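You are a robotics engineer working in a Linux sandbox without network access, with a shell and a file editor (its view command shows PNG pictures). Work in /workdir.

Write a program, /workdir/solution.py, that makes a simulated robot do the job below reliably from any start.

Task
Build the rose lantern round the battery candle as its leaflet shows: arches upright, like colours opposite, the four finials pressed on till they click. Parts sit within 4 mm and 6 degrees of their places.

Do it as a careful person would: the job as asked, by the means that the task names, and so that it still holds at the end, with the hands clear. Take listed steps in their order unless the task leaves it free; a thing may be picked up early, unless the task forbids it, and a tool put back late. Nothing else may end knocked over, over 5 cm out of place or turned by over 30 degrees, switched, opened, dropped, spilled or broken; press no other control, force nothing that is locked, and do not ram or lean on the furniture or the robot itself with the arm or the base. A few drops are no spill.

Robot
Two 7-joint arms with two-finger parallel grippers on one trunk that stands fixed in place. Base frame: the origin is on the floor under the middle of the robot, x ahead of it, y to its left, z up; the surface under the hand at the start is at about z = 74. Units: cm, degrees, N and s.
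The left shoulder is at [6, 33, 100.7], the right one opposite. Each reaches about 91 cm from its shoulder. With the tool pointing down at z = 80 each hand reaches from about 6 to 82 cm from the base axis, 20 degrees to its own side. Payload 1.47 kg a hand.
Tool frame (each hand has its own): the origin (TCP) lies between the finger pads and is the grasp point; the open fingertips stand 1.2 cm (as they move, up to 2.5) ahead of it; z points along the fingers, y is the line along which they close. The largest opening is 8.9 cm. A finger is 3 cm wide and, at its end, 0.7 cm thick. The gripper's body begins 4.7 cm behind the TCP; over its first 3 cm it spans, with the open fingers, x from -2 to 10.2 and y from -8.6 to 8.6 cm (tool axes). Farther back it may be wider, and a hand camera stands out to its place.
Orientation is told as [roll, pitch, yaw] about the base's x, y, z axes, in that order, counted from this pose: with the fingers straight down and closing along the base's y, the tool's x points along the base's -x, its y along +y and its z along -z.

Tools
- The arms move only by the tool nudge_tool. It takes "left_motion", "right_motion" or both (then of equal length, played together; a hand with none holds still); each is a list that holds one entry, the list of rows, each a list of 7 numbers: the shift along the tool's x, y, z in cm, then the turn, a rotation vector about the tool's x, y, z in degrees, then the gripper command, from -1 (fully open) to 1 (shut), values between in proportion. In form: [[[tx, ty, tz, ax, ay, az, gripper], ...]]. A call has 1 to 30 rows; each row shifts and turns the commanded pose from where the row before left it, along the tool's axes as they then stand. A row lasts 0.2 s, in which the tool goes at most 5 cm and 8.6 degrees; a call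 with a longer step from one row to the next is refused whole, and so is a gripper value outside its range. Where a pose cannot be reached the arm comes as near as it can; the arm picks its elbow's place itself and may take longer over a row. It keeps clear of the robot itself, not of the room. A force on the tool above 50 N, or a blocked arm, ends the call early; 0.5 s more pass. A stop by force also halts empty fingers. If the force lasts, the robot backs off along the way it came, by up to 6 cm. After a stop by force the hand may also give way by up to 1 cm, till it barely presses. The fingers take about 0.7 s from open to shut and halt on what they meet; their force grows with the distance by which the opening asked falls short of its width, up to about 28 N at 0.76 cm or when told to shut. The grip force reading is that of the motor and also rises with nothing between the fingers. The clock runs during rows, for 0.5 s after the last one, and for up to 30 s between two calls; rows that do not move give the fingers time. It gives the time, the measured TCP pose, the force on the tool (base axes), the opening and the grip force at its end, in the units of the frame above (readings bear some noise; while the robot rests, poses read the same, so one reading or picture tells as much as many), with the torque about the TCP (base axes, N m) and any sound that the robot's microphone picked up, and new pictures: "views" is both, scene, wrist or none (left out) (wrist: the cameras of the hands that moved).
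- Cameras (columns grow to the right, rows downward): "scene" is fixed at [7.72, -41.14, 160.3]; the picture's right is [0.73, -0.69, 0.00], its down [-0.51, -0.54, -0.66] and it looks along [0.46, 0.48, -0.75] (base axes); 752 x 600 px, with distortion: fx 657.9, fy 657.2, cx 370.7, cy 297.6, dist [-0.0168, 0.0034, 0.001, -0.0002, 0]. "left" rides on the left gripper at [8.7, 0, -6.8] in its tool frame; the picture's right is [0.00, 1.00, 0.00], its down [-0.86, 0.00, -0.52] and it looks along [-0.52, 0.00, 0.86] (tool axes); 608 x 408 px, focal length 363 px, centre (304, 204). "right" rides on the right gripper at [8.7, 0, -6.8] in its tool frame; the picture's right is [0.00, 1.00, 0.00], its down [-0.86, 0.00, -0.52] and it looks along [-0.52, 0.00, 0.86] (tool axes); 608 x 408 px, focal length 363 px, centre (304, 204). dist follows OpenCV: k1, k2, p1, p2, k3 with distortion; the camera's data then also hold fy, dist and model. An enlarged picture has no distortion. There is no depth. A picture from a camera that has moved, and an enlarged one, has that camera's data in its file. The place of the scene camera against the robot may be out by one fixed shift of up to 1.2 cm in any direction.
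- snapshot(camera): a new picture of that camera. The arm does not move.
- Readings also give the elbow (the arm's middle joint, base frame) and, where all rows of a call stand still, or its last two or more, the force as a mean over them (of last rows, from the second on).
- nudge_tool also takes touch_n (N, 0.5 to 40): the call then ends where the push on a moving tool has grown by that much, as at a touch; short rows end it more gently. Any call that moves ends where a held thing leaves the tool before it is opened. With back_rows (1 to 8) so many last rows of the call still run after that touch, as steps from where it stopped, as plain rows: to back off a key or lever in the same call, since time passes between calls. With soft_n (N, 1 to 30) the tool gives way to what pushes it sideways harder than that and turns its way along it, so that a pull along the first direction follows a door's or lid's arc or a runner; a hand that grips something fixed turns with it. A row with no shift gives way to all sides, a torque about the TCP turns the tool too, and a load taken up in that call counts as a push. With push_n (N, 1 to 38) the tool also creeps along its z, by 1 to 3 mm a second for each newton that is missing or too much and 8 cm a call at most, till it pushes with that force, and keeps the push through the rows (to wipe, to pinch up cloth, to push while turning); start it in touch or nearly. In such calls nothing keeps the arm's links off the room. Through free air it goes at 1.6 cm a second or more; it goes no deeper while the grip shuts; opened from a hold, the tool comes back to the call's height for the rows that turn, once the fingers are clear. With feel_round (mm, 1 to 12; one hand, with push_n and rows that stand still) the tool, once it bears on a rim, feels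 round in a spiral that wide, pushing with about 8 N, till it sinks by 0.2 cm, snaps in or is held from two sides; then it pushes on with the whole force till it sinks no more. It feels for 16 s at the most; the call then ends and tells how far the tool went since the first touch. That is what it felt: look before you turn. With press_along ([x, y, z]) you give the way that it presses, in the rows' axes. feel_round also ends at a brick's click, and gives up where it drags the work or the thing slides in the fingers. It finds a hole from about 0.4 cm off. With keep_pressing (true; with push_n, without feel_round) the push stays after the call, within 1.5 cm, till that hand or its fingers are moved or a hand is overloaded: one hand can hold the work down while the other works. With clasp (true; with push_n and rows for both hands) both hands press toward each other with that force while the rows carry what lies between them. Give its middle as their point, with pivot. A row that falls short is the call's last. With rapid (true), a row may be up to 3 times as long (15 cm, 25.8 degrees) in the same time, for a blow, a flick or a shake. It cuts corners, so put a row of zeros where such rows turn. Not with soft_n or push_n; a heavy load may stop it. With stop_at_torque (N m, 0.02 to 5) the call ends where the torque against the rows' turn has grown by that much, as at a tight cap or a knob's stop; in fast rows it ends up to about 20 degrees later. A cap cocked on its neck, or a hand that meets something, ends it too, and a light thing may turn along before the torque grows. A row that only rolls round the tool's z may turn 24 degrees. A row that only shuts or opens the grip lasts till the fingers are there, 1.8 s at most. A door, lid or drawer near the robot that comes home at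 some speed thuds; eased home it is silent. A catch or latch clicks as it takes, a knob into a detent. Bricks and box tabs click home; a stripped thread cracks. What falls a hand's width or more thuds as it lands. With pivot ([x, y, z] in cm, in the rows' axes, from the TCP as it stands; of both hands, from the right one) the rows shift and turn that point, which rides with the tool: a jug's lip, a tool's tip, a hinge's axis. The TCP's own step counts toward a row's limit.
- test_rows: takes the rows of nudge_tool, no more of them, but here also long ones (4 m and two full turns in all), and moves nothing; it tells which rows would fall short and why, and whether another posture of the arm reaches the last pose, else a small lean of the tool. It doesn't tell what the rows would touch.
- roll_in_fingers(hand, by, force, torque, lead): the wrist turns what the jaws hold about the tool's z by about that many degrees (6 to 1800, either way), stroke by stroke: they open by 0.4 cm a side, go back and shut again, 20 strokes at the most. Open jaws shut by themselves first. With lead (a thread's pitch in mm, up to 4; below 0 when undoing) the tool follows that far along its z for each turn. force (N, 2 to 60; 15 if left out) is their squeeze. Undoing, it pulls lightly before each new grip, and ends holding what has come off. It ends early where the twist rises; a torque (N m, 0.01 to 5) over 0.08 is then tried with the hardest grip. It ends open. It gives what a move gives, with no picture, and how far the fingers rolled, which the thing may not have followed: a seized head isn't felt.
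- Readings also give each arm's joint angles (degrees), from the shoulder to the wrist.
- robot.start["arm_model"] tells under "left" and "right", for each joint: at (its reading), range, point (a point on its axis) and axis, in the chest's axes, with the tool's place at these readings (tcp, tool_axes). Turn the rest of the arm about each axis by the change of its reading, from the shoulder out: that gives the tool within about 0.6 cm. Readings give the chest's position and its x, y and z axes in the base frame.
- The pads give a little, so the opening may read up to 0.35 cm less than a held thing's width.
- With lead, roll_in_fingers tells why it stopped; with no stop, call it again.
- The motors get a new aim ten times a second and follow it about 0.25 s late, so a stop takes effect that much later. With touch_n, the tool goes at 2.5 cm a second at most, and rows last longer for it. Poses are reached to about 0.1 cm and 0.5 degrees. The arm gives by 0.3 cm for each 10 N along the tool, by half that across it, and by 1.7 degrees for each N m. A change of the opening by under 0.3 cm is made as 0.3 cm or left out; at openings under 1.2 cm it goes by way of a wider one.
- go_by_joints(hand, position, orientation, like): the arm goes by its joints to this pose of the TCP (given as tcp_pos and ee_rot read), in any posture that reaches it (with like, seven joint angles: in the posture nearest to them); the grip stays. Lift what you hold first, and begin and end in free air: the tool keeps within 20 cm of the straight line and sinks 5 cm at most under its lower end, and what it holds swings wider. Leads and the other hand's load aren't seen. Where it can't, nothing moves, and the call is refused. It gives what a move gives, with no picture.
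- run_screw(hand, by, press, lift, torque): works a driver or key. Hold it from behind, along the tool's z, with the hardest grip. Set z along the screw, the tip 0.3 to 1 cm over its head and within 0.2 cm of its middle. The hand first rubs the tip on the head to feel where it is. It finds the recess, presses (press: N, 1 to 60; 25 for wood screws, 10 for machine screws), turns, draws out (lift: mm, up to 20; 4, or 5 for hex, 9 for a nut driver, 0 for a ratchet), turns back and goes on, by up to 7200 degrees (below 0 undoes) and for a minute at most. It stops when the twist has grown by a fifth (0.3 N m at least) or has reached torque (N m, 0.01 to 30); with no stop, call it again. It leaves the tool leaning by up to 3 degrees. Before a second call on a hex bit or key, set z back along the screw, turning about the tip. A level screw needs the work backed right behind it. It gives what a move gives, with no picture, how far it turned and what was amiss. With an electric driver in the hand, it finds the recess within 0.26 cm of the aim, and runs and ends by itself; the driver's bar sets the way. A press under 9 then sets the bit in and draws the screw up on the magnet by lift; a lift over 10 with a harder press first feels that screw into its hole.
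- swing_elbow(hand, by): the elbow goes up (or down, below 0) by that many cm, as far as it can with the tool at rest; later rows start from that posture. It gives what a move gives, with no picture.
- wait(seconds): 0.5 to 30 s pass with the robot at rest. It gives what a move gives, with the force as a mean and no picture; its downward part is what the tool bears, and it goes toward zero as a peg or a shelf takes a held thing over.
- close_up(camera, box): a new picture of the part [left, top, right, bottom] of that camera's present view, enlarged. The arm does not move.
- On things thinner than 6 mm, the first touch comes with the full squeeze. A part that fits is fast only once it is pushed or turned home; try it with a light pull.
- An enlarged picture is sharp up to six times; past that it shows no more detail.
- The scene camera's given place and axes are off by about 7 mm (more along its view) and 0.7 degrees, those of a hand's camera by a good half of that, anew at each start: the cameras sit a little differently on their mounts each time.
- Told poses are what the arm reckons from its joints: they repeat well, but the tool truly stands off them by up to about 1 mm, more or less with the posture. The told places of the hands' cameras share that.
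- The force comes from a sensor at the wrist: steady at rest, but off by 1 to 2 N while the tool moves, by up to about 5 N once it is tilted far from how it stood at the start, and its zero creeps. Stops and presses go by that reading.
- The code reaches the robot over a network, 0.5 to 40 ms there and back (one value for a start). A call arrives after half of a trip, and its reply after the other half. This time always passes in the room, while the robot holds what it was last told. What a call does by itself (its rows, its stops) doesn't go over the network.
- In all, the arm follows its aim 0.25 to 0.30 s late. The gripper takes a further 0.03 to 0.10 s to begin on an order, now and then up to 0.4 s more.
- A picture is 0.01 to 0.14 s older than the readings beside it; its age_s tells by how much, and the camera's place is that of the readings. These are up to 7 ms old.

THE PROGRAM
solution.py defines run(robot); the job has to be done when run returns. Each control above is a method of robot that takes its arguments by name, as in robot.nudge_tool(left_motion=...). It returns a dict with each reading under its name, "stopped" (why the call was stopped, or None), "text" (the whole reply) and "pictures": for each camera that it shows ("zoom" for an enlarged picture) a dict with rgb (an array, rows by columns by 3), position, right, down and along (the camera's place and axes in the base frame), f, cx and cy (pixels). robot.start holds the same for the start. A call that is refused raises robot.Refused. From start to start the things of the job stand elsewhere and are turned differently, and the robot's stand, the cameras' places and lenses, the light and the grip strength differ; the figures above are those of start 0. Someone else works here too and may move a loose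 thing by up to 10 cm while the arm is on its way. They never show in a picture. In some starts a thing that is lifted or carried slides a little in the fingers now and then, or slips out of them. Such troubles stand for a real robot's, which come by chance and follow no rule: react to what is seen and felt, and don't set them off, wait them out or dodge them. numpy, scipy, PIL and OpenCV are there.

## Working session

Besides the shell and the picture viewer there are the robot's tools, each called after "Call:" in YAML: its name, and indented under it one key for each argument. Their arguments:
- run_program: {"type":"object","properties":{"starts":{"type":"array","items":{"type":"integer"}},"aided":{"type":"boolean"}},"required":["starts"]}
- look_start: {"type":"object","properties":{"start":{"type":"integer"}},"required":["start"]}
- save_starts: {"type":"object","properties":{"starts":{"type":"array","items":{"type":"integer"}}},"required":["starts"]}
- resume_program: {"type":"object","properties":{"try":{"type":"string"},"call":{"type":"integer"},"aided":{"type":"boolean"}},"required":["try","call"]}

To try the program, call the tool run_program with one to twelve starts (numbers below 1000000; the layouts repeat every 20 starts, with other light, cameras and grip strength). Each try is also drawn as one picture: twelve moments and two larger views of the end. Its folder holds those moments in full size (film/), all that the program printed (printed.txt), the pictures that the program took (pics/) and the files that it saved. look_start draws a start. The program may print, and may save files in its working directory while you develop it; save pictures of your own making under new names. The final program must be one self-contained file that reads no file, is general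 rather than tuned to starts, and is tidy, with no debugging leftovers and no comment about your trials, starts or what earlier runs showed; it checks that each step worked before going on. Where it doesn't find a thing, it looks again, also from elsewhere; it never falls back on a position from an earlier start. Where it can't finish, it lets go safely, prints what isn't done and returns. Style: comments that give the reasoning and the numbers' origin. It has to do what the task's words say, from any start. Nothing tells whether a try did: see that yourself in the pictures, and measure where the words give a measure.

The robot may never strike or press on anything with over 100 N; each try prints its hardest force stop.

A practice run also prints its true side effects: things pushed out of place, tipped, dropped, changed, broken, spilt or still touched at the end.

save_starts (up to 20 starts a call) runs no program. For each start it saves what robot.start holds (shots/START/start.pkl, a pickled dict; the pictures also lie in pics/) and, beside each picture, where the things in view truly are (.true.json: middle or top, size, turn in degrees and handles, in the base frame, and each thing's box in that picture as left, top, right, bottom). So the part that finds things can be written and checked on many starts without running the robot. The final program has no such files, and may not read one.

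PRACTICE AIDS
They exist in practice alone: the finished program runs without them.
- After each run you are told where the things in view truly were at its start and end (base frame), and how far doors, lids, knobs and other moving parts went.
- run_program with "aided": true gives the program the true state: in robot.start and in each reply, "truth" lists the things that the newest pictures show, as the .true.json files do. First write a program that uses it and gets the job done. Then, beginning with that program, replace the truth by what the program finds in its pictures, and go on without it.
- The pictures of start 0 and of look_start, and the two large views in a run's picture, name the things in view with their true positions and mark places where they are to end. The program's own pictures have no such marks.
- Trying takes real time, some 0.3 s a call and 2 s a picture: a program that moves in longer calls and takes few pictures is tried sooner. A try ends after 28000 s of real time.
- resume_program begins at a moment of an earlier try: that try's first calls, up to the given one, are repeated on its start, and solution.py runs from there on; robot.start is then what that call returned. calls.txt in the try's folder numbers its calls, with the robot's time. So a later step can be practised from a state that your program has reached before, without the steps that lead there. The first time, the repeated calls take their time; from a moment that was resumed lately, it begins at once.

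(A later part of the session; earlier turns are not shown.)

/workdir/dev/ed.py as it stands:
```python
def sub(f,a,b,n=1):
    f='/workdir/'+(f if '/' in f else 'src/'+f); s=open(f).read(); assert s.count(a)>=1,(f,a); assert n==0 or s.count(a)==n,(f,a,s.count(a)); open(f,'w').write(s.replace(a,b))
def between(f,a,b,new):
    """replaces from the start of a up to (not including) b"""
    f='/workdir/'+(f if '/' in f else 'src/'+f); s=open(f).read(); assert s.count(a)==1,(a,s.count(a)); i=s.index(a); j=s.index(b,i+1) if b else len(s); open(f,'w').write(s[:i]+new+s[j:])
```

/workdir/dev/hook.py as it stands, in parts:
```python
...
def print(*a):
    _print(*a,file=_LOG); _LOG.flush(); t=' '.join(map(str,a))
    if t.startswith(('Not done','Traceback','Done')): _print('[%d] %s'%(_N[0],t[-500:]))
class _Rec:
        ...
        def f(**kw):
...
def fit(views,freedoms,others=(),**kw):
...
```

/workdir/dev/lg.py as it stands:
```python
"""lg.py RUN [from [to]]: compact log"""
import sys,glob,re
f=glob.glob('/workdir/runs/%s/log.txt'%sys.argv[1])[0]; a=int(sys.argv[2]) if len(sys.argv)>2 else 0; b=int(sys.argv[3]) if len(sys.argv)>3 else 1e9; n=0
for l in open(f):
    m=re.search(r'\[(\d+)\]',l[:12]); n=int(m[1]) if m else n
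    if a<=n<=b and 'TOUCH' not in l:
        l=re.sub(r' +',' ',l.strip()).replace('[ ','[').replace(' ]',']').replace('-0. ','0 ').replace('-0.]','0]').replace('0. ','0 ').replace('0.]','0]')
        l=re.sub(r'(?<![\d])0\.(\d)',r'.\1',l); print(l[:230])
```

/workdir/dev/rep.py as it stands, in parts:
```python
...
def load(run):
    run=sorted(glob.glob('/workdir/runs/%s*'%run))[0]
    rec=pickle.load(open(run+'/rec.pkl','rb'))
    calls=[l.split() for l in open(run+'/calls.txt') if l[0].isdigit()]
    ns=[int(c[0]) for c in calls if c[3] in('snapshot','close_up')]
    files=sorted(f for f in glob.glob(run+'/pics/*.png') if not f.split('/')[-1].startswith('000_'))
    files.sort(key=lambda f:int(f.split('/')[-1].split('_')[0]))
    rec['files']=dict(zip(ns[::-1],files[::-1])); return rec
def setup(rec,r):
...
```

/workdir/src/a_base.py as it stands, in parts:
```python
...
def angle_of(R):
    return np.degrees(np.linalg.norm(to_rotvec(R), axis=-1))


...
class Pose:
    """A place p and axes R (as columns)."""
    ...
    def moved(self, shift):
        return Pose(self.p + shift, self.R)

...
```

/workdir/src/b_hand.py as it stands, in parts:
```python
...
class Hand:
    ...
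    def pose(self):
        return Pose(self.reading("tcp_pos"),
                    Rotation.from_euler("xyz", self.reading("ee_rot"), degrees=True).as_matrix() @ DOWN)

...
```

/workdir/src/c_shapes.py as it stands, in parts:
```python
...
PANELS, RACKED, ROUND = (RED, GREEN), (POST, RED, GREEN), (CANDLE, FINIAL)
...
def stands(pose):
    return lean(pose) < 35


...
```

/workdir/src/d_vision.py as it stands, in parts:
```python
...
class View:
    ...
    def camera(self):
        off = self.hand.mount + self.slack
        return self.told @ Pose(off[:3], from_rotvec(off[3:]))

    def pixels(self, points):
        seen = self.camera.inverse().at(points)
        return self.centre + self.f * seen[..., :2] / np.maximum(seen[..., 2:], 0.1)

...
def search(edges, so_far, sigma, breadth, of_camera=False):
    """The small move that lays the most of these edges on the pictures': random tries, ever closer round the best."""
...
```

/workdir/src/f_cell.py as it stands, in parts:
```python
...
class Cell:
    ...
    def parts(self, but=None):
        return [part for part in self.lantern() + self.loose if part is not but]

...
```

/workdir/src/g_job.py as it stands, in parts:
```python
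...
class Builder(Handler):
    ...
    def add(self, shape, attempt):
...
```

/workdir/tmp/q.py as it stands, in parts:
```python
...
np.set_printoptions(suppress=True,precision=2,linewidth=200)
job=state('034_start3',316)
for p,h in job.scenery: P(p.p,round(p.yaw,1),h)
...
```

View /workdir/tmp/a.png

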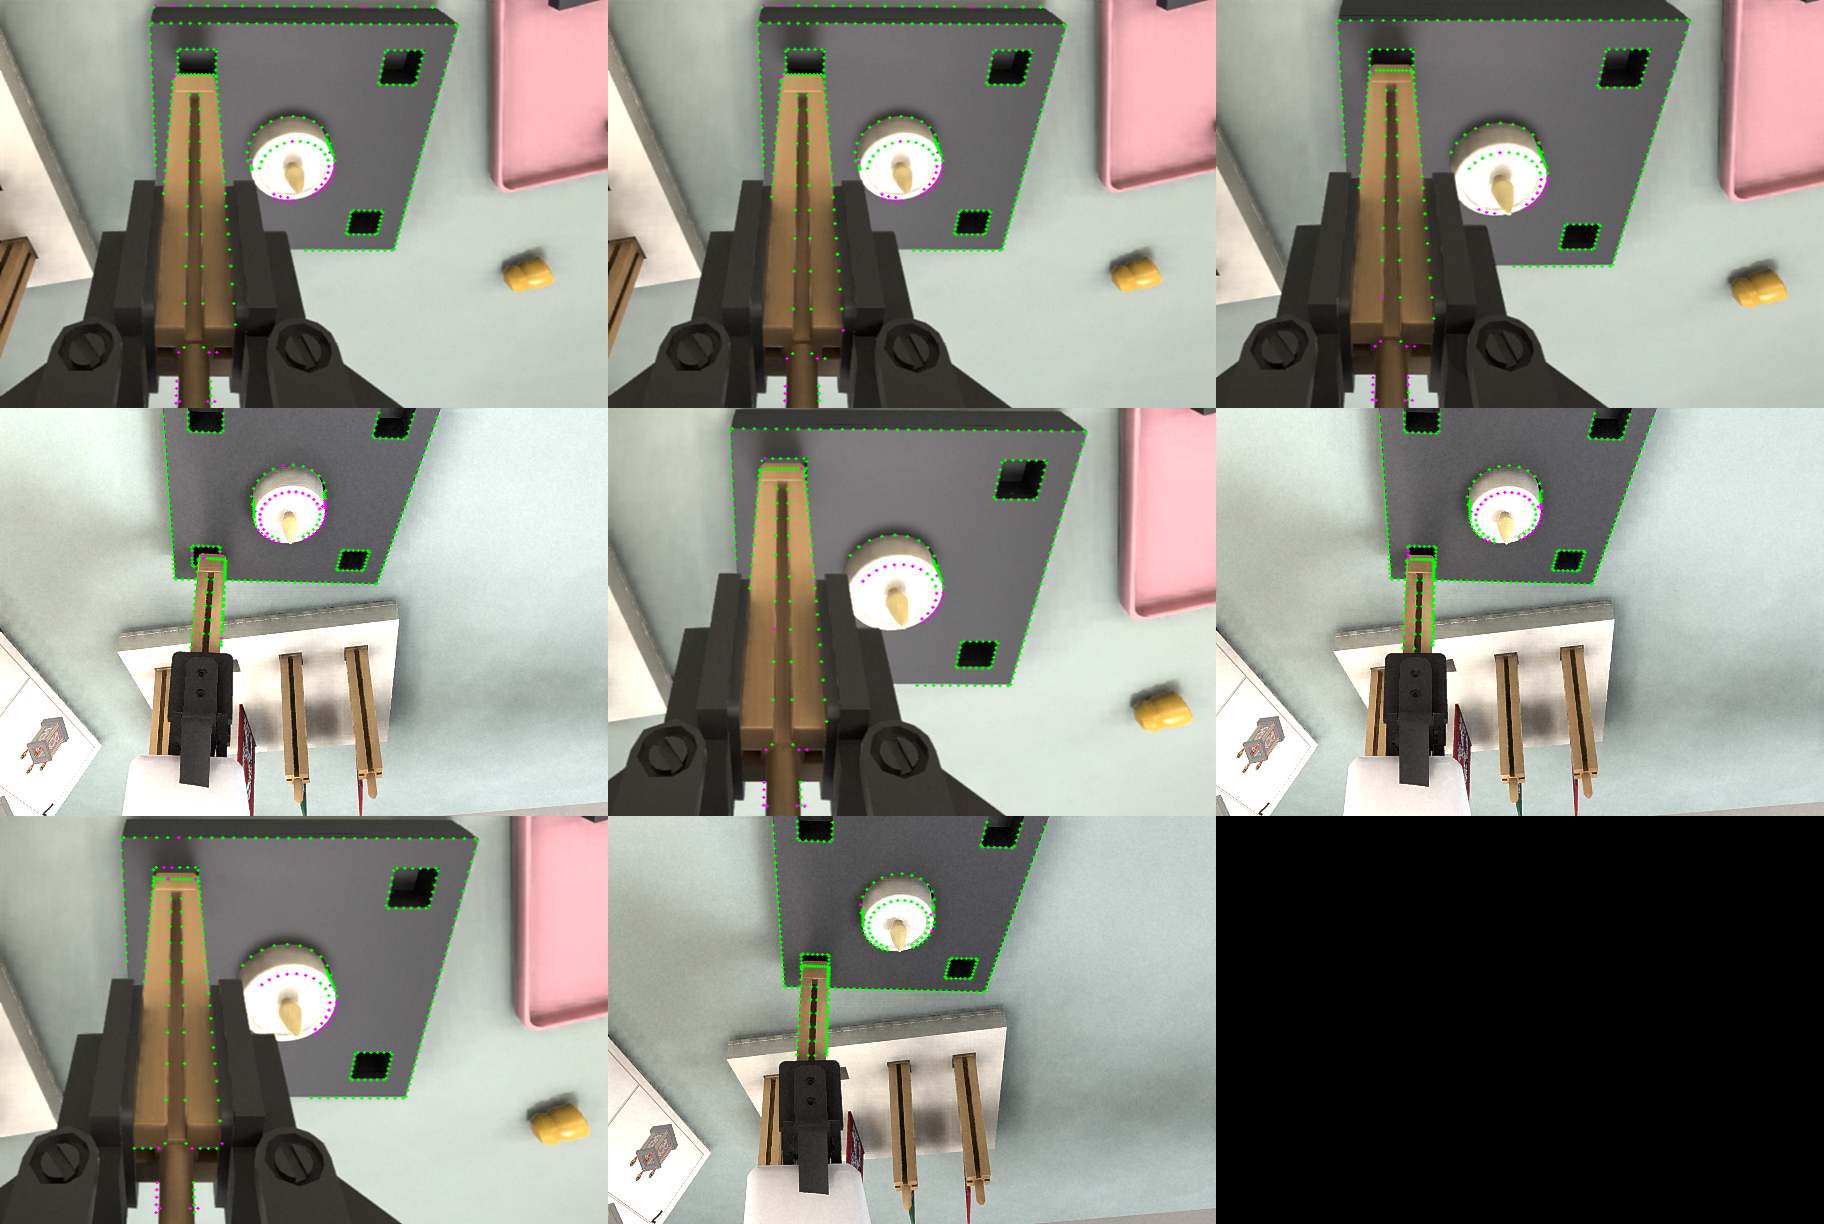

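```bash
cd /workdir && cat src/a_base.py | sed -n 1,60p; cat > tmp/z.py <<'E'
import sys; sys.path.insert(0,'dev')
from rep import *
rec=load('035_start63')
ims=[]
for n,box in ((81,(150,30,250,130)),(89,(120,30,220,130)),(183,None),(185,None)):
    for r in rec['fits']:
        if r['n']==n:
            views,fr,others=setup(rec,r); out=fit(views,fr,others,**r['kw'])
            v=views[0]; c=v.pixels(fr[1].parts[0].pose.p).astype(int)
            im=v.rgb.astype(np.uint8)[max(c[1]-40,0):max(c[1]-40,0)+90,c[0]-45:c[0]+45]
            ims.append(cv2.resize(im,None,fx=5,fy=5,interpolation=cv2.INTER_CUBIC)); break
cv2.imwrite('tmp/a.png',np.hstack(ims)[...,::-1])
E
python tmp/z.py
```

```text
"""Builds the rose lantern: candle, posts, red panels, green panels, crown, finials (the leaflet's order).

Every part is found by its colour, measured by fitting its edges in the hand cameras' pictures, lined up with
its place while both are in one picture, set in by touch, and checked. Units: cm, degrees, N.
"""
import contextlib
import functools
import heapq
import itertools

import cv2
import numpy as np
from scipy import ndimage
from scipy.spatial.transform import Rotation

X, Y, Z = np.eye(3)
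SIGNS = np.array(list(itertools.product((-1, 1), repeat=3)))    # a box's corners

# The robot, from its description.
TABLE = 74.0
FULL_OPEN = 8.89
CAMERA_AT = np.array([8.7, 0.0, -6.8])
CAMERA_AXES = np.array([[0, 1, 0], [-0.855, 0, -0.518], [-0.518, 0, 0.855]]).T    # right, down, along
FOCAL, HALF_PICTURE = 362.6, np.array([304.0, 204.0])

# The kit, measured in enlarged pictures.
PLINTH_HIGH, SOCKET_DEEP, RECESS_DEEP = 2.4, 1.6, 0.5
CORNERS = np.array([[4.5, 4.5, 0], [-4.5, 4.5, 0], [-4.5, -4.5, 0], [4.5, -4.5, 0]])
POST_WIDE, POST_FOOT, POST_SHOULDER, POST_LONG = 1.6, 1.6, 11.6, 13.4
PANEL_WIDE, PANEL_HIGH, PANEL_THICK = 8.0, 9.9, 0.2
CROWN_THICK, CROWN_BAR = 0.8, 2.7
CANDLE_WIDE, CANDLE_BODY, CANDLE_HIGH = 3.8, 2.0, 3.8
FINIAL_WIDE, FINIAL_LONG = 1.7, 2.5
RACK_FLOOR, RACK_TOP, TRAY_FLOOR, RAIL_TOP = 0.6, 2.0, 0.4, 1.2    # over the table

LEANING = 6        # a panel leans by up to 4 degrees in its slot; what leans by more than this is propped up
TOUCHABLE = 0.6    # as obstacles, table and rack count so much lower: fingertips have to work right down to them


class Trouble(Exception):
    """A step didn't work out; the caller looks again and repeats it."""


class Dropped(Trouble):
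    """The part has left the fingers."""


class NoWay(Trouble):
    """An arm can't get to a pose. Nothing was disturbed, so another pose can be tried at once."""


# ---------------------------------------------------------------- geometry

def unit(v):
    return v / np.maximum(np.linalg.norm(v, axis=-1, keepdims=True), 1e-9)


def turn(axis, degrees):
    return Rotation.from_rotvec(np.radians(degrees) * np.asarray(axis, float)).as_matrix()
```

View /workdir/tmp/a.png

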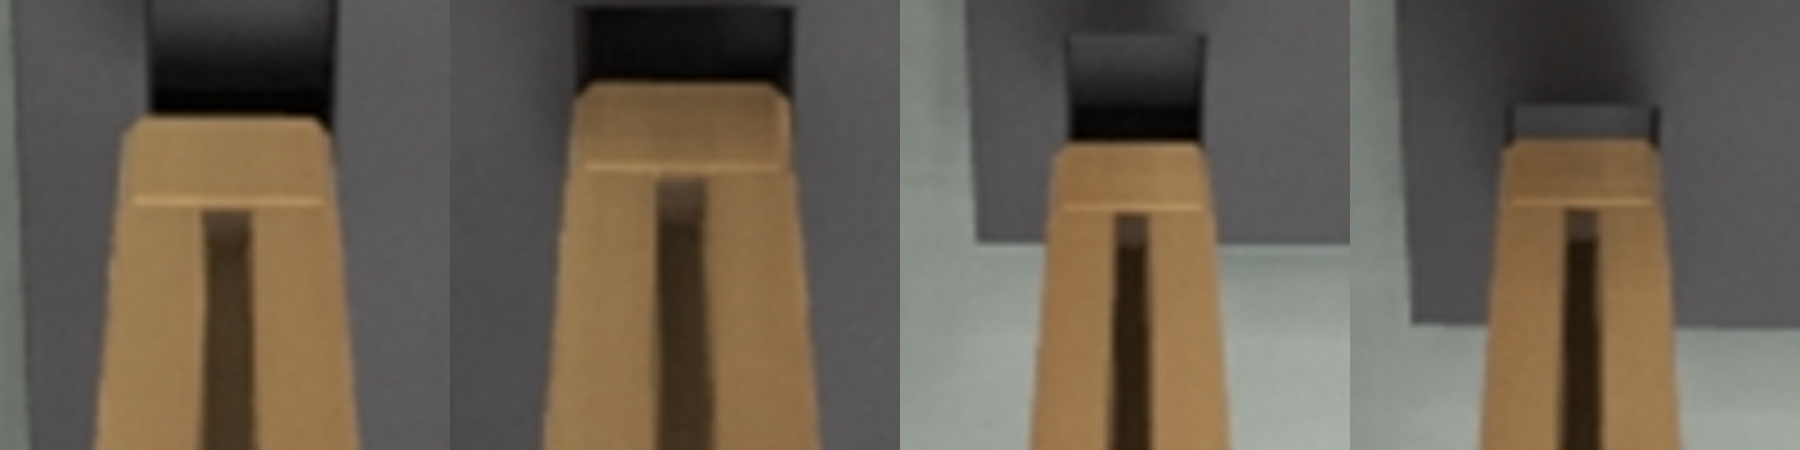

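```bash
cd /workdir && cat > tmp/s1.py <<'E'
import glob,re,collections,pickle,numpy as np
D=collections.defaultdict(list)
for run in sorted(glob.glob('runs/03[2-5]_*')):
    rec=pickle.load(open(run+'/rec.pkl','rb'))
    lines=[l for l in open(run+'/log.txt') if '] fit ' in l]
    if len(lines)!=len(rec['fits']): print(run,len(lines),len(rec['fits'])); continue
    last=None
    for l,r in zip(lines,rec['fits']):
        if len(r['free'])==2 and abs(r['free'][1]['sigma'][1]-0.04)<1e-6:
            m=re.search(r'\| (\D+) (\d+) ',l)
            if r['n']!=last: D[m[1],len(r['views'])].append(int(m[2]))
            last=r['n']
for k,v in sorted(D.items()): print(k,len(v),np.percentile(v,[0,5,15,25,50,75,100]).round())
E
python tmp/s1.py; sed -n '/def press/,/^    def /p' src/b_hand.py; sed -n '/def bear/,/^    def /p' src/b_hand.py
```

```text
('candle', 1) 38 [43. 65. 70. 71. 73. 77. 90.]
('candle', 2) 4 [74. 75. 77. 78. 80. 81. 84.]
('crown', 2) 39 [86. 92. 95. 96. 96. 97. 98.]
('finial', 1) 176 [48. 74. 81. 83. 87. 90. 95.]
('finial', 2) 20 [55. 55. 57. 57. 60. 70. 79.]
('green panel', 2) 80 [80. 82. 87. 89. 92. 93. 96.]
('post', 1) 147 [61. 79. 85. 87. 91. 93. 96.]
('post', 2) 34 [78. 80. 84. 86. 88. 91. 96.]
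('red panel', 2) 76 [70. 79. 88. 90. 93. 94. 97.]
    def press(self):
        """Presses straight down from a touch, 4 N harder in each step till it clicks, and eases off again."""
        start, idle, clicks = self.aim, self.reading("ft_force"), self.cell.clicks
        for _ in range(11):
            # Under load the arm also bends sideways, enough to tip the lantern: each step takes that back.
            goal = self.aim.moved(np.r_[0.8 * (start.p - self.pose.p)[:2], -0.4])
            stopped = self.bear(between(self.aim, goal, 0.15) + [goal])["stopped"]
            trace(self, start)
            # A push fit takes 30 N at the most; sinking by more than the bore's depth means the fingers slide.
            spent = (self.reading("ft_force") - idle)[2] > 34 or self.pose.p[2] < start.p[2] - 1.1
            if self.cell.clicks > clicks or stopped or spent:
                break
        self.bear(between(self.aim, start.at_height(self.pose.p[2]), 0.4))

    def grip(self, opening):
    def bear(self, poses):
        """Runs through poses that lie inside the work. The arm is a spring of about 10 N a cm, so it falls short."""
        reply = self.cell.note(self.robot.nudge_tool(**self.rows(poses)))
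        self.aim = self.pose if reply["stopped"] else poses[-1]
        return reply

    def press(self):
```

```bash
cd /workdir && cat > tmp/s2.py <<'E'
import sys; sys.path.insert(0,'dev')
from rep import *
import re
np.set_printoptions(suppress=True)
def trial(rec,r):
    out=[]
    for play,slid in ((0.2,0),(1,0),(1,0.8)):
        views,fr,others=setup(rec,r); f=fr[1]; part=f.parts[0]; across=f.frame.R[:,1]
        p0=part.pose
        part.pose=part.pose.moved(slid*(across[2]*across-Z))
        f.sigma[[0,2]]=0.3*play+0.15*(part.shape in PANELS),0.3*play; f.sigma[4]=np.radians(4*play)
        s=fit(views,fr,others,**r['kw'])
        out.append('%d+%d %s %.1f'%(100*s[part],100*s[fr[0]],((part.pose.p-p0.p)-(fr[0].frame.p-Pose(*r['free'][0]['frame']).p)).round(2),angle_of(part.pose.R.T@p0.R)))
    return part.name+' | '+' | '.join(out)
for run in sys.argv[1:]:
  for d in sorted(glob.glob('runs/%s*'%run)):
    rec=load(d.split('/')[1]); last=None
    for r in rec['fits']:
        if len(r['free'])==2 and abs(r['free'][1]['sigma'][1]-0.04)<1e-6 and r['n']!=last and len(r['views'])==2 and r['free'][1]['parts'][0][0] in('post','finial','candle'):
            last=r['n']; print(d[5:],r['n'],trial(rec,r))
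E
python tmp/s2.py 035_start63 034
```

```text
035_start63 89 post | 87+85 [-0.3   0.09  0.02] 1.8 | 89+85 [-0.3  0.1 -0.4] 2.0 | 89+86 [-0.3   0.1  -0.41] 2.0
035_start63 92 post | 88+88 [-0.01  0.01  0.01] 0.3 | 90+88 [ 0.01  0.01 -0.41] 0.3 | 90+88 [ 0.01  0.01 -0.42] 0.2
035_start63 99 post | 90+87 [-0.   -0.   -0.02] 0.1 | 91+87 [ 0.02  0.   -0.42] 0.1 | 90+87 [ 0.02  0.   -0.42] 0.1
035_start63 126 post | 84+92 [-0.37  0.12  0.04] 2.2 | 88+93 [-0.37  0.13 -0.45] 2.4 | 87+93 [-0.37  0.13 -0.46] 2.3
035_start63 129 post | 82+92 [-0.01  0.02  0.05] 0.3 | 84+93 [ 0.01  0.01 -0.44] 0.4 | 84+92 [ 0.01  0.02 -0.45] 0.3
035_start63 136 post | 90+92 [-0.08 -0.04 -0.05] 0.6 | 89+92 [-0.07 -0.04 -0.5 ] 0.7 | 89+92 [-0.06 -0.04 -0.51] 0.7
035_start63 164 post | 78+86 [-0.35  0.07 -0.03] 1.6 | 88+87 [-0.42  0.1  -0.46] 2.3 | 88+87 [-0.42  0.11 -0.47] 2.3
035_start63 167 post | 88+86 [-0.   -0.    0.03] 0.1 | 88+87 [-0.   -0.    0.03] 0.1 | 64+86 [-0.02  0.   -0.87] 0.1
035_start63 205 post | 93+94 [-0.04 -0.   -0.07] 1.3 | 91+94 [-0.04  0.01 -0.1 ] 1.9 | 92+94 [-0.05  0.01 -0.11] 1.9
035_start63 208 post | 92+94 [-0.03 -0.   -0.04] 0.5 | 92+94 [-0.03  0.   -0.04] 0.6 | 68+95 [-0.03  0.   -0.74] 0.7
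035_start63 426 finial | 65+76 [-0.01 -0.    0.  ] 0.2 | 67+76 [-0.02 -0.   -0.01] 0.6 | 69+76 [-0.09 -0.07 -0.18] 5.1
035_start63 429 finial | 69+72 [-0.01 -0.06  0.01] 0.2 | 76+72 [-0.06 -0.11 -0.1 ] 2.4 | 76+72 [-0.07 -0.11 -0.12] 2.8
035_start63 438 finial | 78+71 [ 0.02  0.04 -0.06] 0.2 | 73+71 [-0.03  0.02 -0.17] 3.2 | 75+71 [-0.03 -0.   -0.2 ] 3.7
035_start63 445 finial | 70+73 [-0.01 -0.02 -0.06] 0.2 | 75+73 [-0.03 -0.04 -0.12] 2.2 | 75+73 [-0.05 -0.06 -0.18] 3.5
034_start23 64 candle | 80+88 [0.08 0.07 0.06] 0.5 | 76+90 [0.09 0.09 0.07] 0.5 | 77+90 [0.08 0.08 0.07] 0.5
034_start23 67 candle | 74+90 [0.03 0.02 0.  ] 0.1 | 73+90 [0.03 0.03 0.  ] 0.2 | 73+91 [0.03 0.02 0.  ] 0.3
034_start24 94 post | 91+80 [0.   0.09 0.07] 0.6 | 91+79 [-0.    0.07  0.09] 0.6 | 77+82 [ 0.01  0.07 -0.96] 0.4
034_start43 127 post | 96+85 [ 0.08 -0.04  0.09] 0.4 | 95+85 [ 0.08 -0.05  0.11] 0.3 | 79+87 [ 0.07 -0.05 -0.99] 0.2
034_start44 144 post | 91+92 [0.04 0.   0.05] 0.0 | 91+92 [0.03 0.   0.05] 0.0 | 77+91 [ 0.04 -0.05 -0.81] 0.1
034_start44 147 post | 92+92 [-0.01  0.02  0.04] 0.2 | 92+92 [-0.01  0.02  0.03] 0.1 | 66+91 [-0.    0.02 -0.81] 0.1
034_start49 161 post | 88+88 [-0.01  0.02  0.1 ] 0.1 | 88+88 [-0.02  0.02  0.1 ] 0.2 | 88+88 [-0.02  0.01  0.1 ] 0.1
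034_start49 164 post | 90+86 [-0.04  0.04  0.11] 0.1 | 90+86 [-0.04  0.04  0.11] 0.1 | 90+86 [-0.04  0.04  0.11] 0.1
034_start49 192 post | 93+93 [ 0.07  0.12 -0.1 ] 0.2 | 92+93 [ 0.07  0.15 -0.09] 0.2 | 64+92 [-0.01  0.15 -0.68] 0.9
034_start49 195 post | 93+92 [-0.   -0.03 -0.02] 0.1 | 94+93 [ 0.   -0.02 -0.03] 0.1 | 66+92 [-0.11  0.04 -0.71] 0.9
034_start50 133 post | 78+89 [0.02 0.01 0.03] 0.2 | 86+89 [ 0.05 -0.    0.22] 0.3 | 79+89 [ 0.    0.01 -0.01] 0.4
034_start50 136 post | 87+88 [-0.02  0.01 -0.04] 0.1 | 89+88 [-0.02  0.03 -0.07] 0.1 | 89+88 [-0.02  0.03 -0.08] 0.2
```

```bash
cd /workdir && sed -i "s/in('post','finial','candle')/in('red panel','green panel','crown')/; s/((0.2,0),(1,0),(1,0.8))/((0.2,0),(1,0))/" tmp/s2.py && python tmp/s2.py 034_start2 034_start4 | cut -c5- | sed 's/  */ /g; s/0\././g' | awk '{print}' | head -80
```

```text
start23 163 red panel | 95+90 [-.03 . . ] .2 | 95+90 [-.03 -.01 .01] .1
start23 166 red panel | 94+91 [ .02 -.01 -.01] .0 | 94+92 [ .02 -.01 -. ] .0
start23 187 red panel | 71+91 [ .04 -.08 .01] .2 | 92+92 [ .04 -.07 -.46] .3
start23 190 red panel | 93+90 [ .02 -.01 -.01] .1 | 93+91 [ .02 -.01 -.02] .1
start23 211 green panel | 92+86 [ . -.08 .1 ] .5 | 92+86 [ . -.08 .1 ] .5
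start23 214 green panel | 91+89 [. . .05] .1 | 92+89 [. . .06] .1
start23 236 green panel | 92+85 [-.03 -.09 .07] .6 | 92+85 [-.04 -.06 .07] .4
start23 239 green panel | 95+91 [-.03 -.01 .03] .0 | 95+91 [-.03 -.01 .04] .1
start23 291 crown | 96+85 [-.04 -.02 .03] .6 | 96+85 [-.04 -.02 .03] .6
start23 294 crown | 98+80 [-. .01 . ] .2 | 98+80 [-. .01 . ] .2
start24 173 red panel | 70+94 [-.04 .04 .01] .0 | 88+94 [-.05 .04 -.46] .0
start24 176 red panel | 88+93 [ .03 .02 -.03] .1 | 88+93 [ .03 .01 -.02] .0
start24 199 red panel | 89+93 [-.01 .03 .02] .2 | 89+94 [-.02 .03 .03] .2
start24 202 red panel | 90+93 [.01 .03 . ] .2 | 90+93 [.01 .03 . ] .2
start24 224 green panel | 92+92 [-.07 .04 .04] .0 | 92+92 [-.07 .04 .05] .0
start24 227 green panel | 93+92 [ . -.01 .01] .1 | 92+92 [ . -.01 .01] .1
start24 249 green panel | 91+90 [-.02 -. .02] .0 | 91+90 [-.02 -. .03] .1
start24 252 green panel | 88+90 [ .01 -.01 -. ] .0 | 89+90 [ .01 -.01 -. ] .0
start24 258 green panel | 92+90 [ .03 -.15 -.35] 1.3 | 91+90 [ .05 -.13 -.4 ] 1.3
start24 261 green panel | 94+91 [-. -.01 -.12] .2 | 94+91 [-. -. -.14] .2
start24 284 crown | 86+80 [-.06 .06 -.51] 3.1 | 98+80 [-.08 .06 -.62] 2.5
start24 287 crown | 98+80 [ .03 .04 -.2 ] .8 | 98+81 [ .02 .04 -.22] 1.1
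start24 290 crown | 98+79 [-.01 -.01 -.08] .3 | 98+79 [-.01 -.01 -.09] .3
start4 164 red panel | 93+94 [ .06 -.05 .06] .2 | 93+94 [ .06 -.05 .07] .2
start4 167 red panel | 95+94 [-. .01 . ] .1 | 94+94 [-. .01 . ] .1
start4 189 red panel | 94+90 [ .08 -.06 .11] .3 | 94+90 [ .08 -.07 .12] .4
start4 192 red panel | 95+91 [-.02 -.02 .03] .1 | 95+91 [-.02 -.01 .02] .1
start4 214 green panel | 95+90 [.06 .19 .05] .1 | 95+90 [.06 .18 .06] .1
start4 217 green panel | 94+91 [. .03 .04] .1 | 94+91 [. .03 .04] .1
start4 239 green panel | 94+89 [-.03 .09 .03] .2 | 94+89 [-.03 .09 .04] .2
start4 242 green panel | 94+88 [ .02 .03 -.02] .1 | 94+88 [ .02 .03 -.02] .1
start4 265 crown | 98+81 [-.27 .19 .02] .1 | 98+81 [-.27 .19 .02] .2
start4 268 crown | 98+74 [-.02 -. -.01] .2 | 97+74 [-.02 -. -.01] .2
start43 169 red panel | 94+93 [.05 .04 .04] .5 | 94+93 [.05 .04 .05] .5
start43 172 red panel | 90+92 [.01 .01 .04] .1 | 90+92 [.01 . .06] .1
start43 192 red panel | 93+91 [.11 .03 .03] .1 | 93+91 [.11 .03 .03] .1
start43 195 red panel | 94+92 [-.03 .03 .02] .1 | 94+92 [-.04 .03 .03] .1
start43 216 green panel | 89+87 [ .09 -.02 .03] .2 | 89+87 [ .09 -.03 .03] .2
start43 219 green panel | 86+89 [-.02 .01 .02] .1 | 86+89 [-.02 .01 .02] .1
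start43 241 green panel | 90+88 [.02 . .01] .1 | 91+88 [.02 . .01] .1
start43 244 green panel | 90+87 [ .01 -.01 -.03] .2 | 89+87 [ .01 -.01 -.03] .2
start43 267 crown | 97+87 [ .09 -.1 .03] .3 | 96+87 [ .09 -.1 .03] .3
start43 270 crown | 96+81 [-. .04 .01] .1 | 96+81 [-.01 .04 .01] .2
start44 265 red panel | 87+97 [ .08 -.12 .03] .4 | 87+97 [ .08 -.12 .04] .4
start44 268 red panel | 89+95 [ .07 -.01 .07] .1 | 89+95 [ .07 -.01 .07] .1
start44 291 red panel | 91+92 [ .05 -.01 -.31] 2.0 | 88+92 [ .09 .04 -.39] 2.1
start44 294 red panel | 90+90 [ .04 -.01 -.12] .4 | 91+90 [ .05 .01 -.16] .4
start44 316 green panel | 92+91 [ .04 -.01 .06] .2 | 92+91 [ .04 -.02 .06] .2
start44 319 green panel | 93+90 [ .02 -.05 .05] .1 | 93+90 [ .02 -.05 .05] .1
start44 341 green panel | 88+87 [ .04 -.03 .07] .1 | 88+87 [ .04 -.03 .07] .1
start44 344 green panel | 92+86 [-.01 .01 .05] .2 | 92+86 [-.01 .01 .05] .2
start44 367 crown | 95+82 [-.02 -.07 .02] .2 | 95+82 [-.02 -.07 .03] .2
start44 370 crown | 94+78 [ .05 .01 -. ] .1 | 95+78 [ .05 .01 -. ] .1
start49 215 red panel | 73+91 [-.06 . .08] .2 | 73+91 [-.06 .02 .12] .3
start49 218 red panel | 92+92 [ .03 -.03 -.02] .1 | 92+92 [ .03 -.03 -.02] .1
start49 241 red panel | 82+90 [ .02 -. -. ] .3 | 87+90 [-.01 .01 .02] .3
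start49 244 red panel | 81+89 [-.02 . .02] .2 | 81+89 [-.02 -. .02] .2
start49 268 green panel | 90+88 [ .17 -.09 -.32] 1.8 | 90+89 [ .2 -.18 -.43] 2.0
start49 271 green panel | 90+89 [ . -.01 -.15] .2 | 91+89 [ .02 -.07 -.21] .5
start49 280 green panel | 87+88 [ .01 .05 -.23] .1 | 91+88 [ .01 -. -.32] .3
start49 283 green panel | 90+89 [-.02 -.05 -.13] .2 | 92+89 [-.02 -.08 -.16] .3
start49 306 green panel | 82+84 [-.08 .07 .03] .3 | 78+84 [-.09 .03 .07] .1
start49 309 green panel | 81+85 [-.01 .05 -.07] .2 | 81+85 [-.02 .05 -.07] .2
start49 332 crown | 97+85 [ .15 -.06 .02] .1 | 97+85 [ .15 -.06 .02] .2
start49 335 crown | 97+77 [ .01 -.03 -. ] .1 | 97+77 [ .01 -.03 -. ] .1
```

```bash
cd /workdir && cat > tmp/z.py <<'E'
import sys; sys.path.insert(0,'dev')
from rep import *
ims=[]
def crop(run,ns):
    rec=load(run); seen=set()
    for r in rec['fits']:
        if (r['n'] in ns or not ns) and r['n'] not in seen and len(r['free'])==1 and r['free'][0]['parts'][0][0]=='finial' and r['kw'].get('reach')==0.3 or r['n'] in ns and r['n'] not in seen:
            seen.add(r['n'])
            views,fr,others=setup(rec,r); part=fr[-1].parts[0]; out=fit(views,fr,others,**r['kw'])
            if not ns and not stands(part.pose): continue
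            v=views[0]; c=v.pixels(part.middle); s=v.f/np.linalg.norm(part.middle-v.camera.p)*2.2
            im=cv2.getRectSubPix(v.rgb.astype(np.uint8),(int(2*s),int(2*s)),tuple(map(float,c)))
            im=cv2.resize(im,(200,200),interpolation=cv2.INTER_CUBIC)
            cv2.putText(im,'%s %d: %d'%(run[-7:],r['n'],100*out[part]),(2,14),0,0.5,(0,0,255),1); ims.append(im)
crop('035_start63',[412,417,426,429]); crop('035_start69',[387,392]); crop('032_start9',[682])
crop('034_start3',[]); crop('034_start43',[]); crop('034_start50',[]); crop('034_start24',[]); crop('034_start49',[])
ims=ims[:32]; ims+=[0*ims[0]]*(-len(ims)%8)
cv2.imwrite('tmp/a.png',np.vstack([np.hstack(ims[i:i+8]) for i in range(0,len(ims),8)])[...,::-1])
E
python tmp/z.py; grep -h -B1 -A3 "fit plinth.*| finial" runs/034*/log.txt | grep " at " | head -0; python - <<'E'
import glob,re
H=[]
for f in sorted(glob.glob('/workdir/runs/03[2-5]*/log.txt')):
    L=[l for l in open(f) if 'TOUCH' not in l]
    for a,b in zip(L,L[1:]):
        if 'fit plinth' in a and '| finial' in a and '] at [' in b:
            H.append(float(re.search(r'at \[([^\]]*)\]',b)[1].split()[2]))
print(sorted(H))
E
```

```text
[-0.24, -0.01, 0.02, 0.02, 0.02, 0.05, 0.05, 0.06, 0.07, 0.08, 0.09, 0.09, 0.09, 0.09, 0.09, 0.1, 0.1, 0.1, 0.1, 0.1, 0.1, 0.1, 0.11, 0.11, 0.11, 0.11, 0.11, 0.11, 0.11, 0.11, 0.11, 0.11, 0.11, 0.11, 0.11, 0.11, 0.11, 0.12, 0.12, 0.12, 0.12, 0.12, 0.12, 0.13, 0.13, 0.13, 0.13, 0.13, 0.14, 0.14, 0.14, 0.14, 0.14, 0.14, 0.14, 0.15, 0.15, 0.15, 0.15, 0.16, 0.16, 0.16, 0.16, 0.16, 0.16, 0.17, 0.17, 0.17, 0.17, 0.18, 0.2, 0.2, 0.21, 0.21, 0.21, 0.22, 0.22, 0.61, 0.68, 0.68, 0.7, 0.72, 0.72, 0.73, 0.73, 0.74, 0.74, 0.75, 0.75, 0.76, 0.76, 0.77, 0.77, 0.77, 0.78, 0.78, 0.8, 0.8, 0.81, 0.83, 0.88]Traceback (most recent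 call last):
  File "/workdir/tmp/z.py", line 15, in <module>
    crop('035_start63',[412,417,426,429]); crop('035_start69',[387,392]); crop('032_start9',[682])
                                                                          ~~~~^^^^^^^^^^^^^^^^^^^^
  File "/workdir/tmp/z.py", line 9, in crop
    views,fr,others=setup(rec,r); part=fr[-1].parts[0]; out=fit(views,fr,others,**r['kw'])
                    ~~~~~^^^^^^^
  File "/workdir/dev/rep.py", line 17, in setup
    w=mkview(pic(rec['files'][v['n']]),h); w.hands=[(Pose(*p),s) for p,s in v['hands']]; w.slack=v['slack'].copy(); views.append(w)
                 ~~~~~~~~~~~~^^^^^^^^
KeyError: 682
```

View /workdir/tmp/a.png

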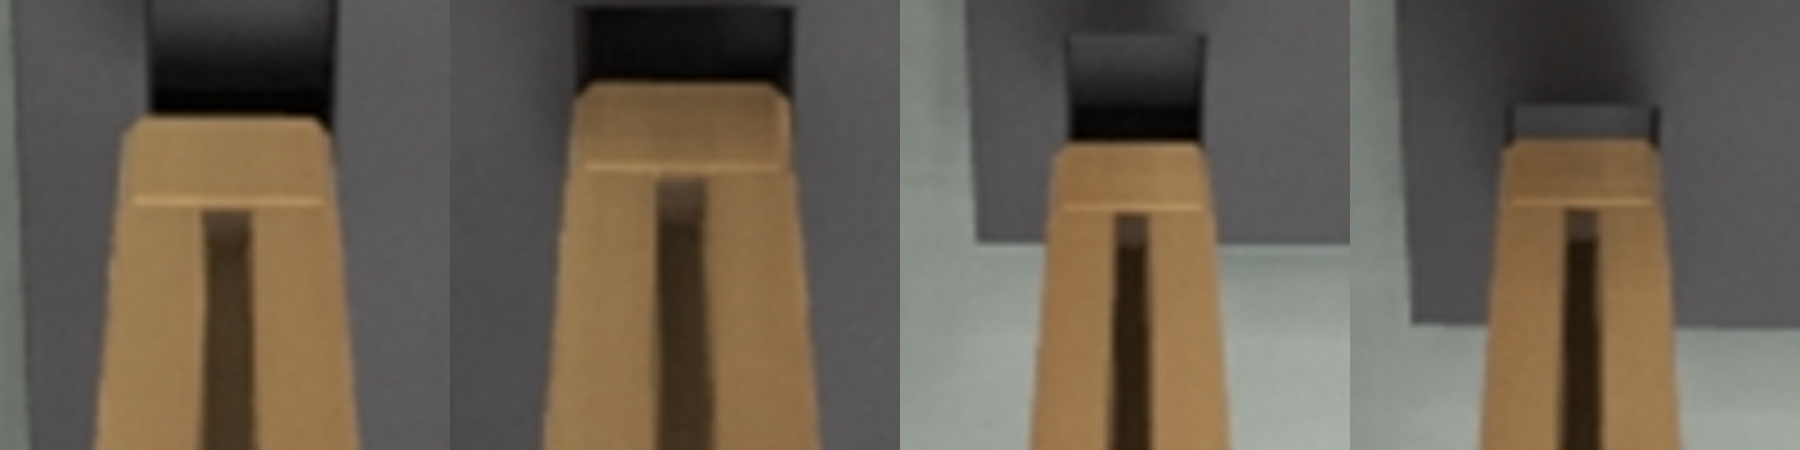

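```bash
cd /workdir && sed -i "s/; crop('032_start9',\[682\])//" tmp/z.py && python tmp/z.py; python - <<'E'
import glob,re
for f in sorted(glob.glob('/workdir/runs/03[2-5]*/log.txt')):
    L=[l for l in open(f) if 'TOUCH' not in l]; H=[]
    for a,b in zip(L,L[1:]):
        if 'fit plinth' in a and '| finial' in a and '] at [' in b:
            h=float(re.search(r'at \[([^\]]*)\]',b)[1].split()[2])
            if h>0.3 or h<-0.1: H.append((re.search(r'\[(\d+)\]',b)[1],h))
    if H: print(f.split('/')[3],H)
E
```

```text
035_start63 [('431', 0.77), ('441', 0.72), ('448', 0.7), ('469', 0.68)]
035_start69 [('403', 0.74), ('409', 0.76), ('420', 0.77), ('441', 0.75), ('447', 0.81), ('457', 0.73), ('478', 0.72), ('485', 0.73), ('491', 0.78), ('516', 0.68), ('586', 0.88), ('595', 0.8), ('604', 0.78), ('628', 0.74), ('634', 0.76), ('642', 0.8), ('665', 0.75), ('674', 0.77), ('684', 0.83), ('714', -0.24), ('796', 0.61)]Traceback (most recent call last):
  File "/workdir/tmp/z.py", line 16, in <module>
    crop('034_start3',[]); crop('034_start43',[]); crop('034_start50',[]); crop('034_start24',[]); crop('034_start49',[])
                           ~~~~^^^^^^^^^^^^^^^^^^
  File "/workdir/tmp/z.py", line 9, in crop
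    views,fr,others=setup(rec,r); part=fr[-1].parts[0]; out=fit(views,fr,others,**r['kw'])
                    ~~~~~^^^^^^^
  File "/workdir/dev/rep.py", line 17, in setup
    w=mkview(pic(rec['files'][v['n']]),h); w.hands=[(Pose(*p),s) for p,s in v['hands']]; w.slack=v['slack'].copy(); views.append(w)
                 ~~~~~~~~~~~~^^^^^^^^
KeyError: 489
```

View /workdir/tmp/a.png

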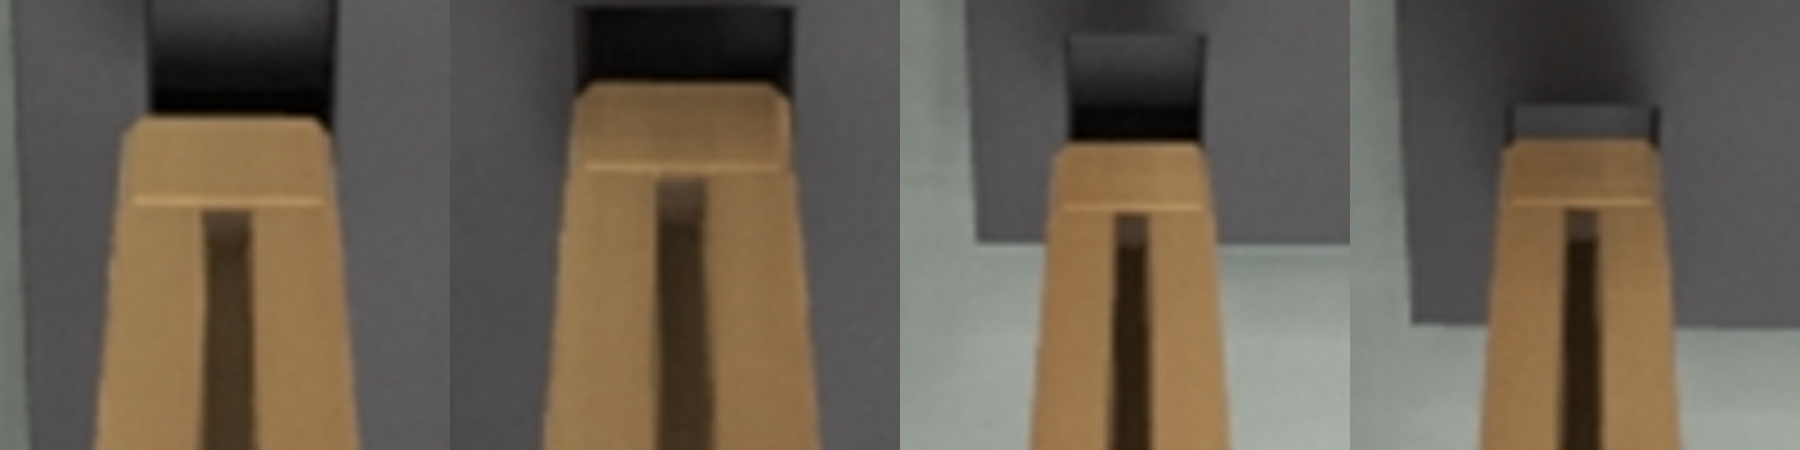

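```bash
cd /workdir && for r in 034_start43 035_start63 035_start69 034_start3; do echo $r $(grep -cE "snapshot|close_up" runs/$r/calls.txt) $(ls runs/$r/pics/*.png | wc -l) $(tail -1 runs/$r/calls.txt) $(grep -c REFUSED runs/$r/log.txt) $(tail -2 runs/$r/log.txt | head -1); done; grep -n "48[5-9] \|49[0-2] " runs/034_start43/calls.txt; grep REFUSED runs/034_start43/log.txt | cut -c1-150
```

```text
034_start43 113 116 550 1084.0 s go_by_joints 10 Done: the lantern is built.
035_start63 240 243 960 1953.1 s go_by_joints 3 Not done: finial.
035_start69 208 211 1035 2106.6 s go_by_joints 5 Done: the lantern is built.
034_start3 123 126 592 1162.2 s go_by_joints 0 Done: the lantern is built.
485:485 957.1 s nudge_tool
486:486 959.3 s go_by_joints
487:487 960.3 s nudge_tool
488:488 960.3 s close_up
489:489 963.2 s nudge_tool
490:490 964.1 s nudge_tool
491:491 966.0 s nudge_tool
492:492 970.3 s nudge_tool
   [394] REFUSED go_by_joints it found no way there; nothing moved
   [395] REFUSED go_by_joints it found no way there; nothing moved
   [396] REFUSED go_by_joints it found no way there; nothing moved
   [397] REFUSED go_by_joints it found no way there; nothing moved
   [398] REFUSED go_by_joints it found no way there; nothing moved
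   [517] REFUSED go_by_joints it found no way there; nothing moved
   [518] REFUSED go_by_joints it found no way there; nothing moved
   [519] REFUSED go_by_joints it found no way there; nothing moved
   [520] REFUSED go_by_joints it found no way there; nothing moved
   [521] REFUSED go_by_joints it found no way there; nothing moved
```

```bash
cd /workdir && python - <<'E'
import sys; sys.path.insert(0,'dev')
from ed import *
s=open('dev/rep.py').read()
s=s.replace("    files=sorted(","    import re\n    for k in [int(re.search(r'\\[(\\d+)\\]',l)[1]) for l in open(run+'/log.txt') if 'REFUSED' in l]: ns=[n+(n>=k) for n in ns]\n    files=sorted(",1)
open('dev/rep.py','w').write(s)
E
python tmp/z.py; python dev/lg.py 034_start43 385 410;  python dev/lg.py 034_start43 510 526
```

```text
[385] fit finial 94 [-.01 0 0] [0 0 0]
[385] examined finial(42.5,-.5,74.9|L90 h60)
pick left finial(42.5,-.5,74.9|L90 h60) tool yaw 60 tilt 60 R0
[389] fit finial 86 [-.02 -.02 -.01] [0 0 -.2]
[390] at [0 0 -.07] rot [.1 .3 .1] F [.1 .7 1.] w 3.33
[391] at [0 0 -.05] rot [.1 .2 .1] F [-.1 .6 1.3] w 1.65
[394] REFUSED go_by_joints it found no way there; nothing moved
[395] REFUSED go_by_joints it found no way there; nothing moved
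[396] REFUSED go_by_joints it found no way there; nothing moved
[397] REFUSED go_by_joints it found no way there; nothing moved
[398] REFUSED go_by_joints it found no way there; nothing moved
[398] trouble in travel: the left hand has no free way
noway left [37.7 -8.7 83.2] -> [37.8 8.4 79.7] yaw -210 tilt -30 [19. 27. 15. 119. 69. 59. -140] [36. 25. 1. 113. 3. 72. 4.]
[402] at [0 -.02 .21] rot [-.2 .1 0] F [-.9 .1 .5] w 1.65
[410] fit finial 86 [.01 .03 0] [-.1 0 0]
[410] examined finial(36.1,9.1,75.2|0)
pick left finial(36.1,9.1,75.2|0) tool yaw -209 tilt 0 S0
[512] fit finial 89 [-.03 -.03 0] [0 0 -.2]
[513] at [-.02 -.02 .02] rot [.1 .1 .2] F [-.1 .7 1.] w 3.27
[514] at [-.02 -.02 .02] rot [.1 .1 .2] F [0 .3 1.2] w 1.65
[517] REFUSED go_by_joints it found no way there; nothing moved
[518] REFUSED go_by_joints it found no way there; nothing moved
[519] REFUSED go_by_joints it found no way there; nothing moved
[520] REFUSED go_by_joints it found no way there; nothing moved
[521] REFUSED go_by_joints it found no way there; nothing moved
[521] trouble in travel: the left hand has no free way
noway left [37.6 -8.8 83.2] -> [37.8 8.3 79.7] yaw -210 tilt -30 [21. 27. 13. 120 70 59. -140] [36. 25. 1. 113. 3. 72. 4.]
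[525] at [.07 -.01 .26] rot [.1 0 -.2] F [-.5 0 .8] w 1.65
```

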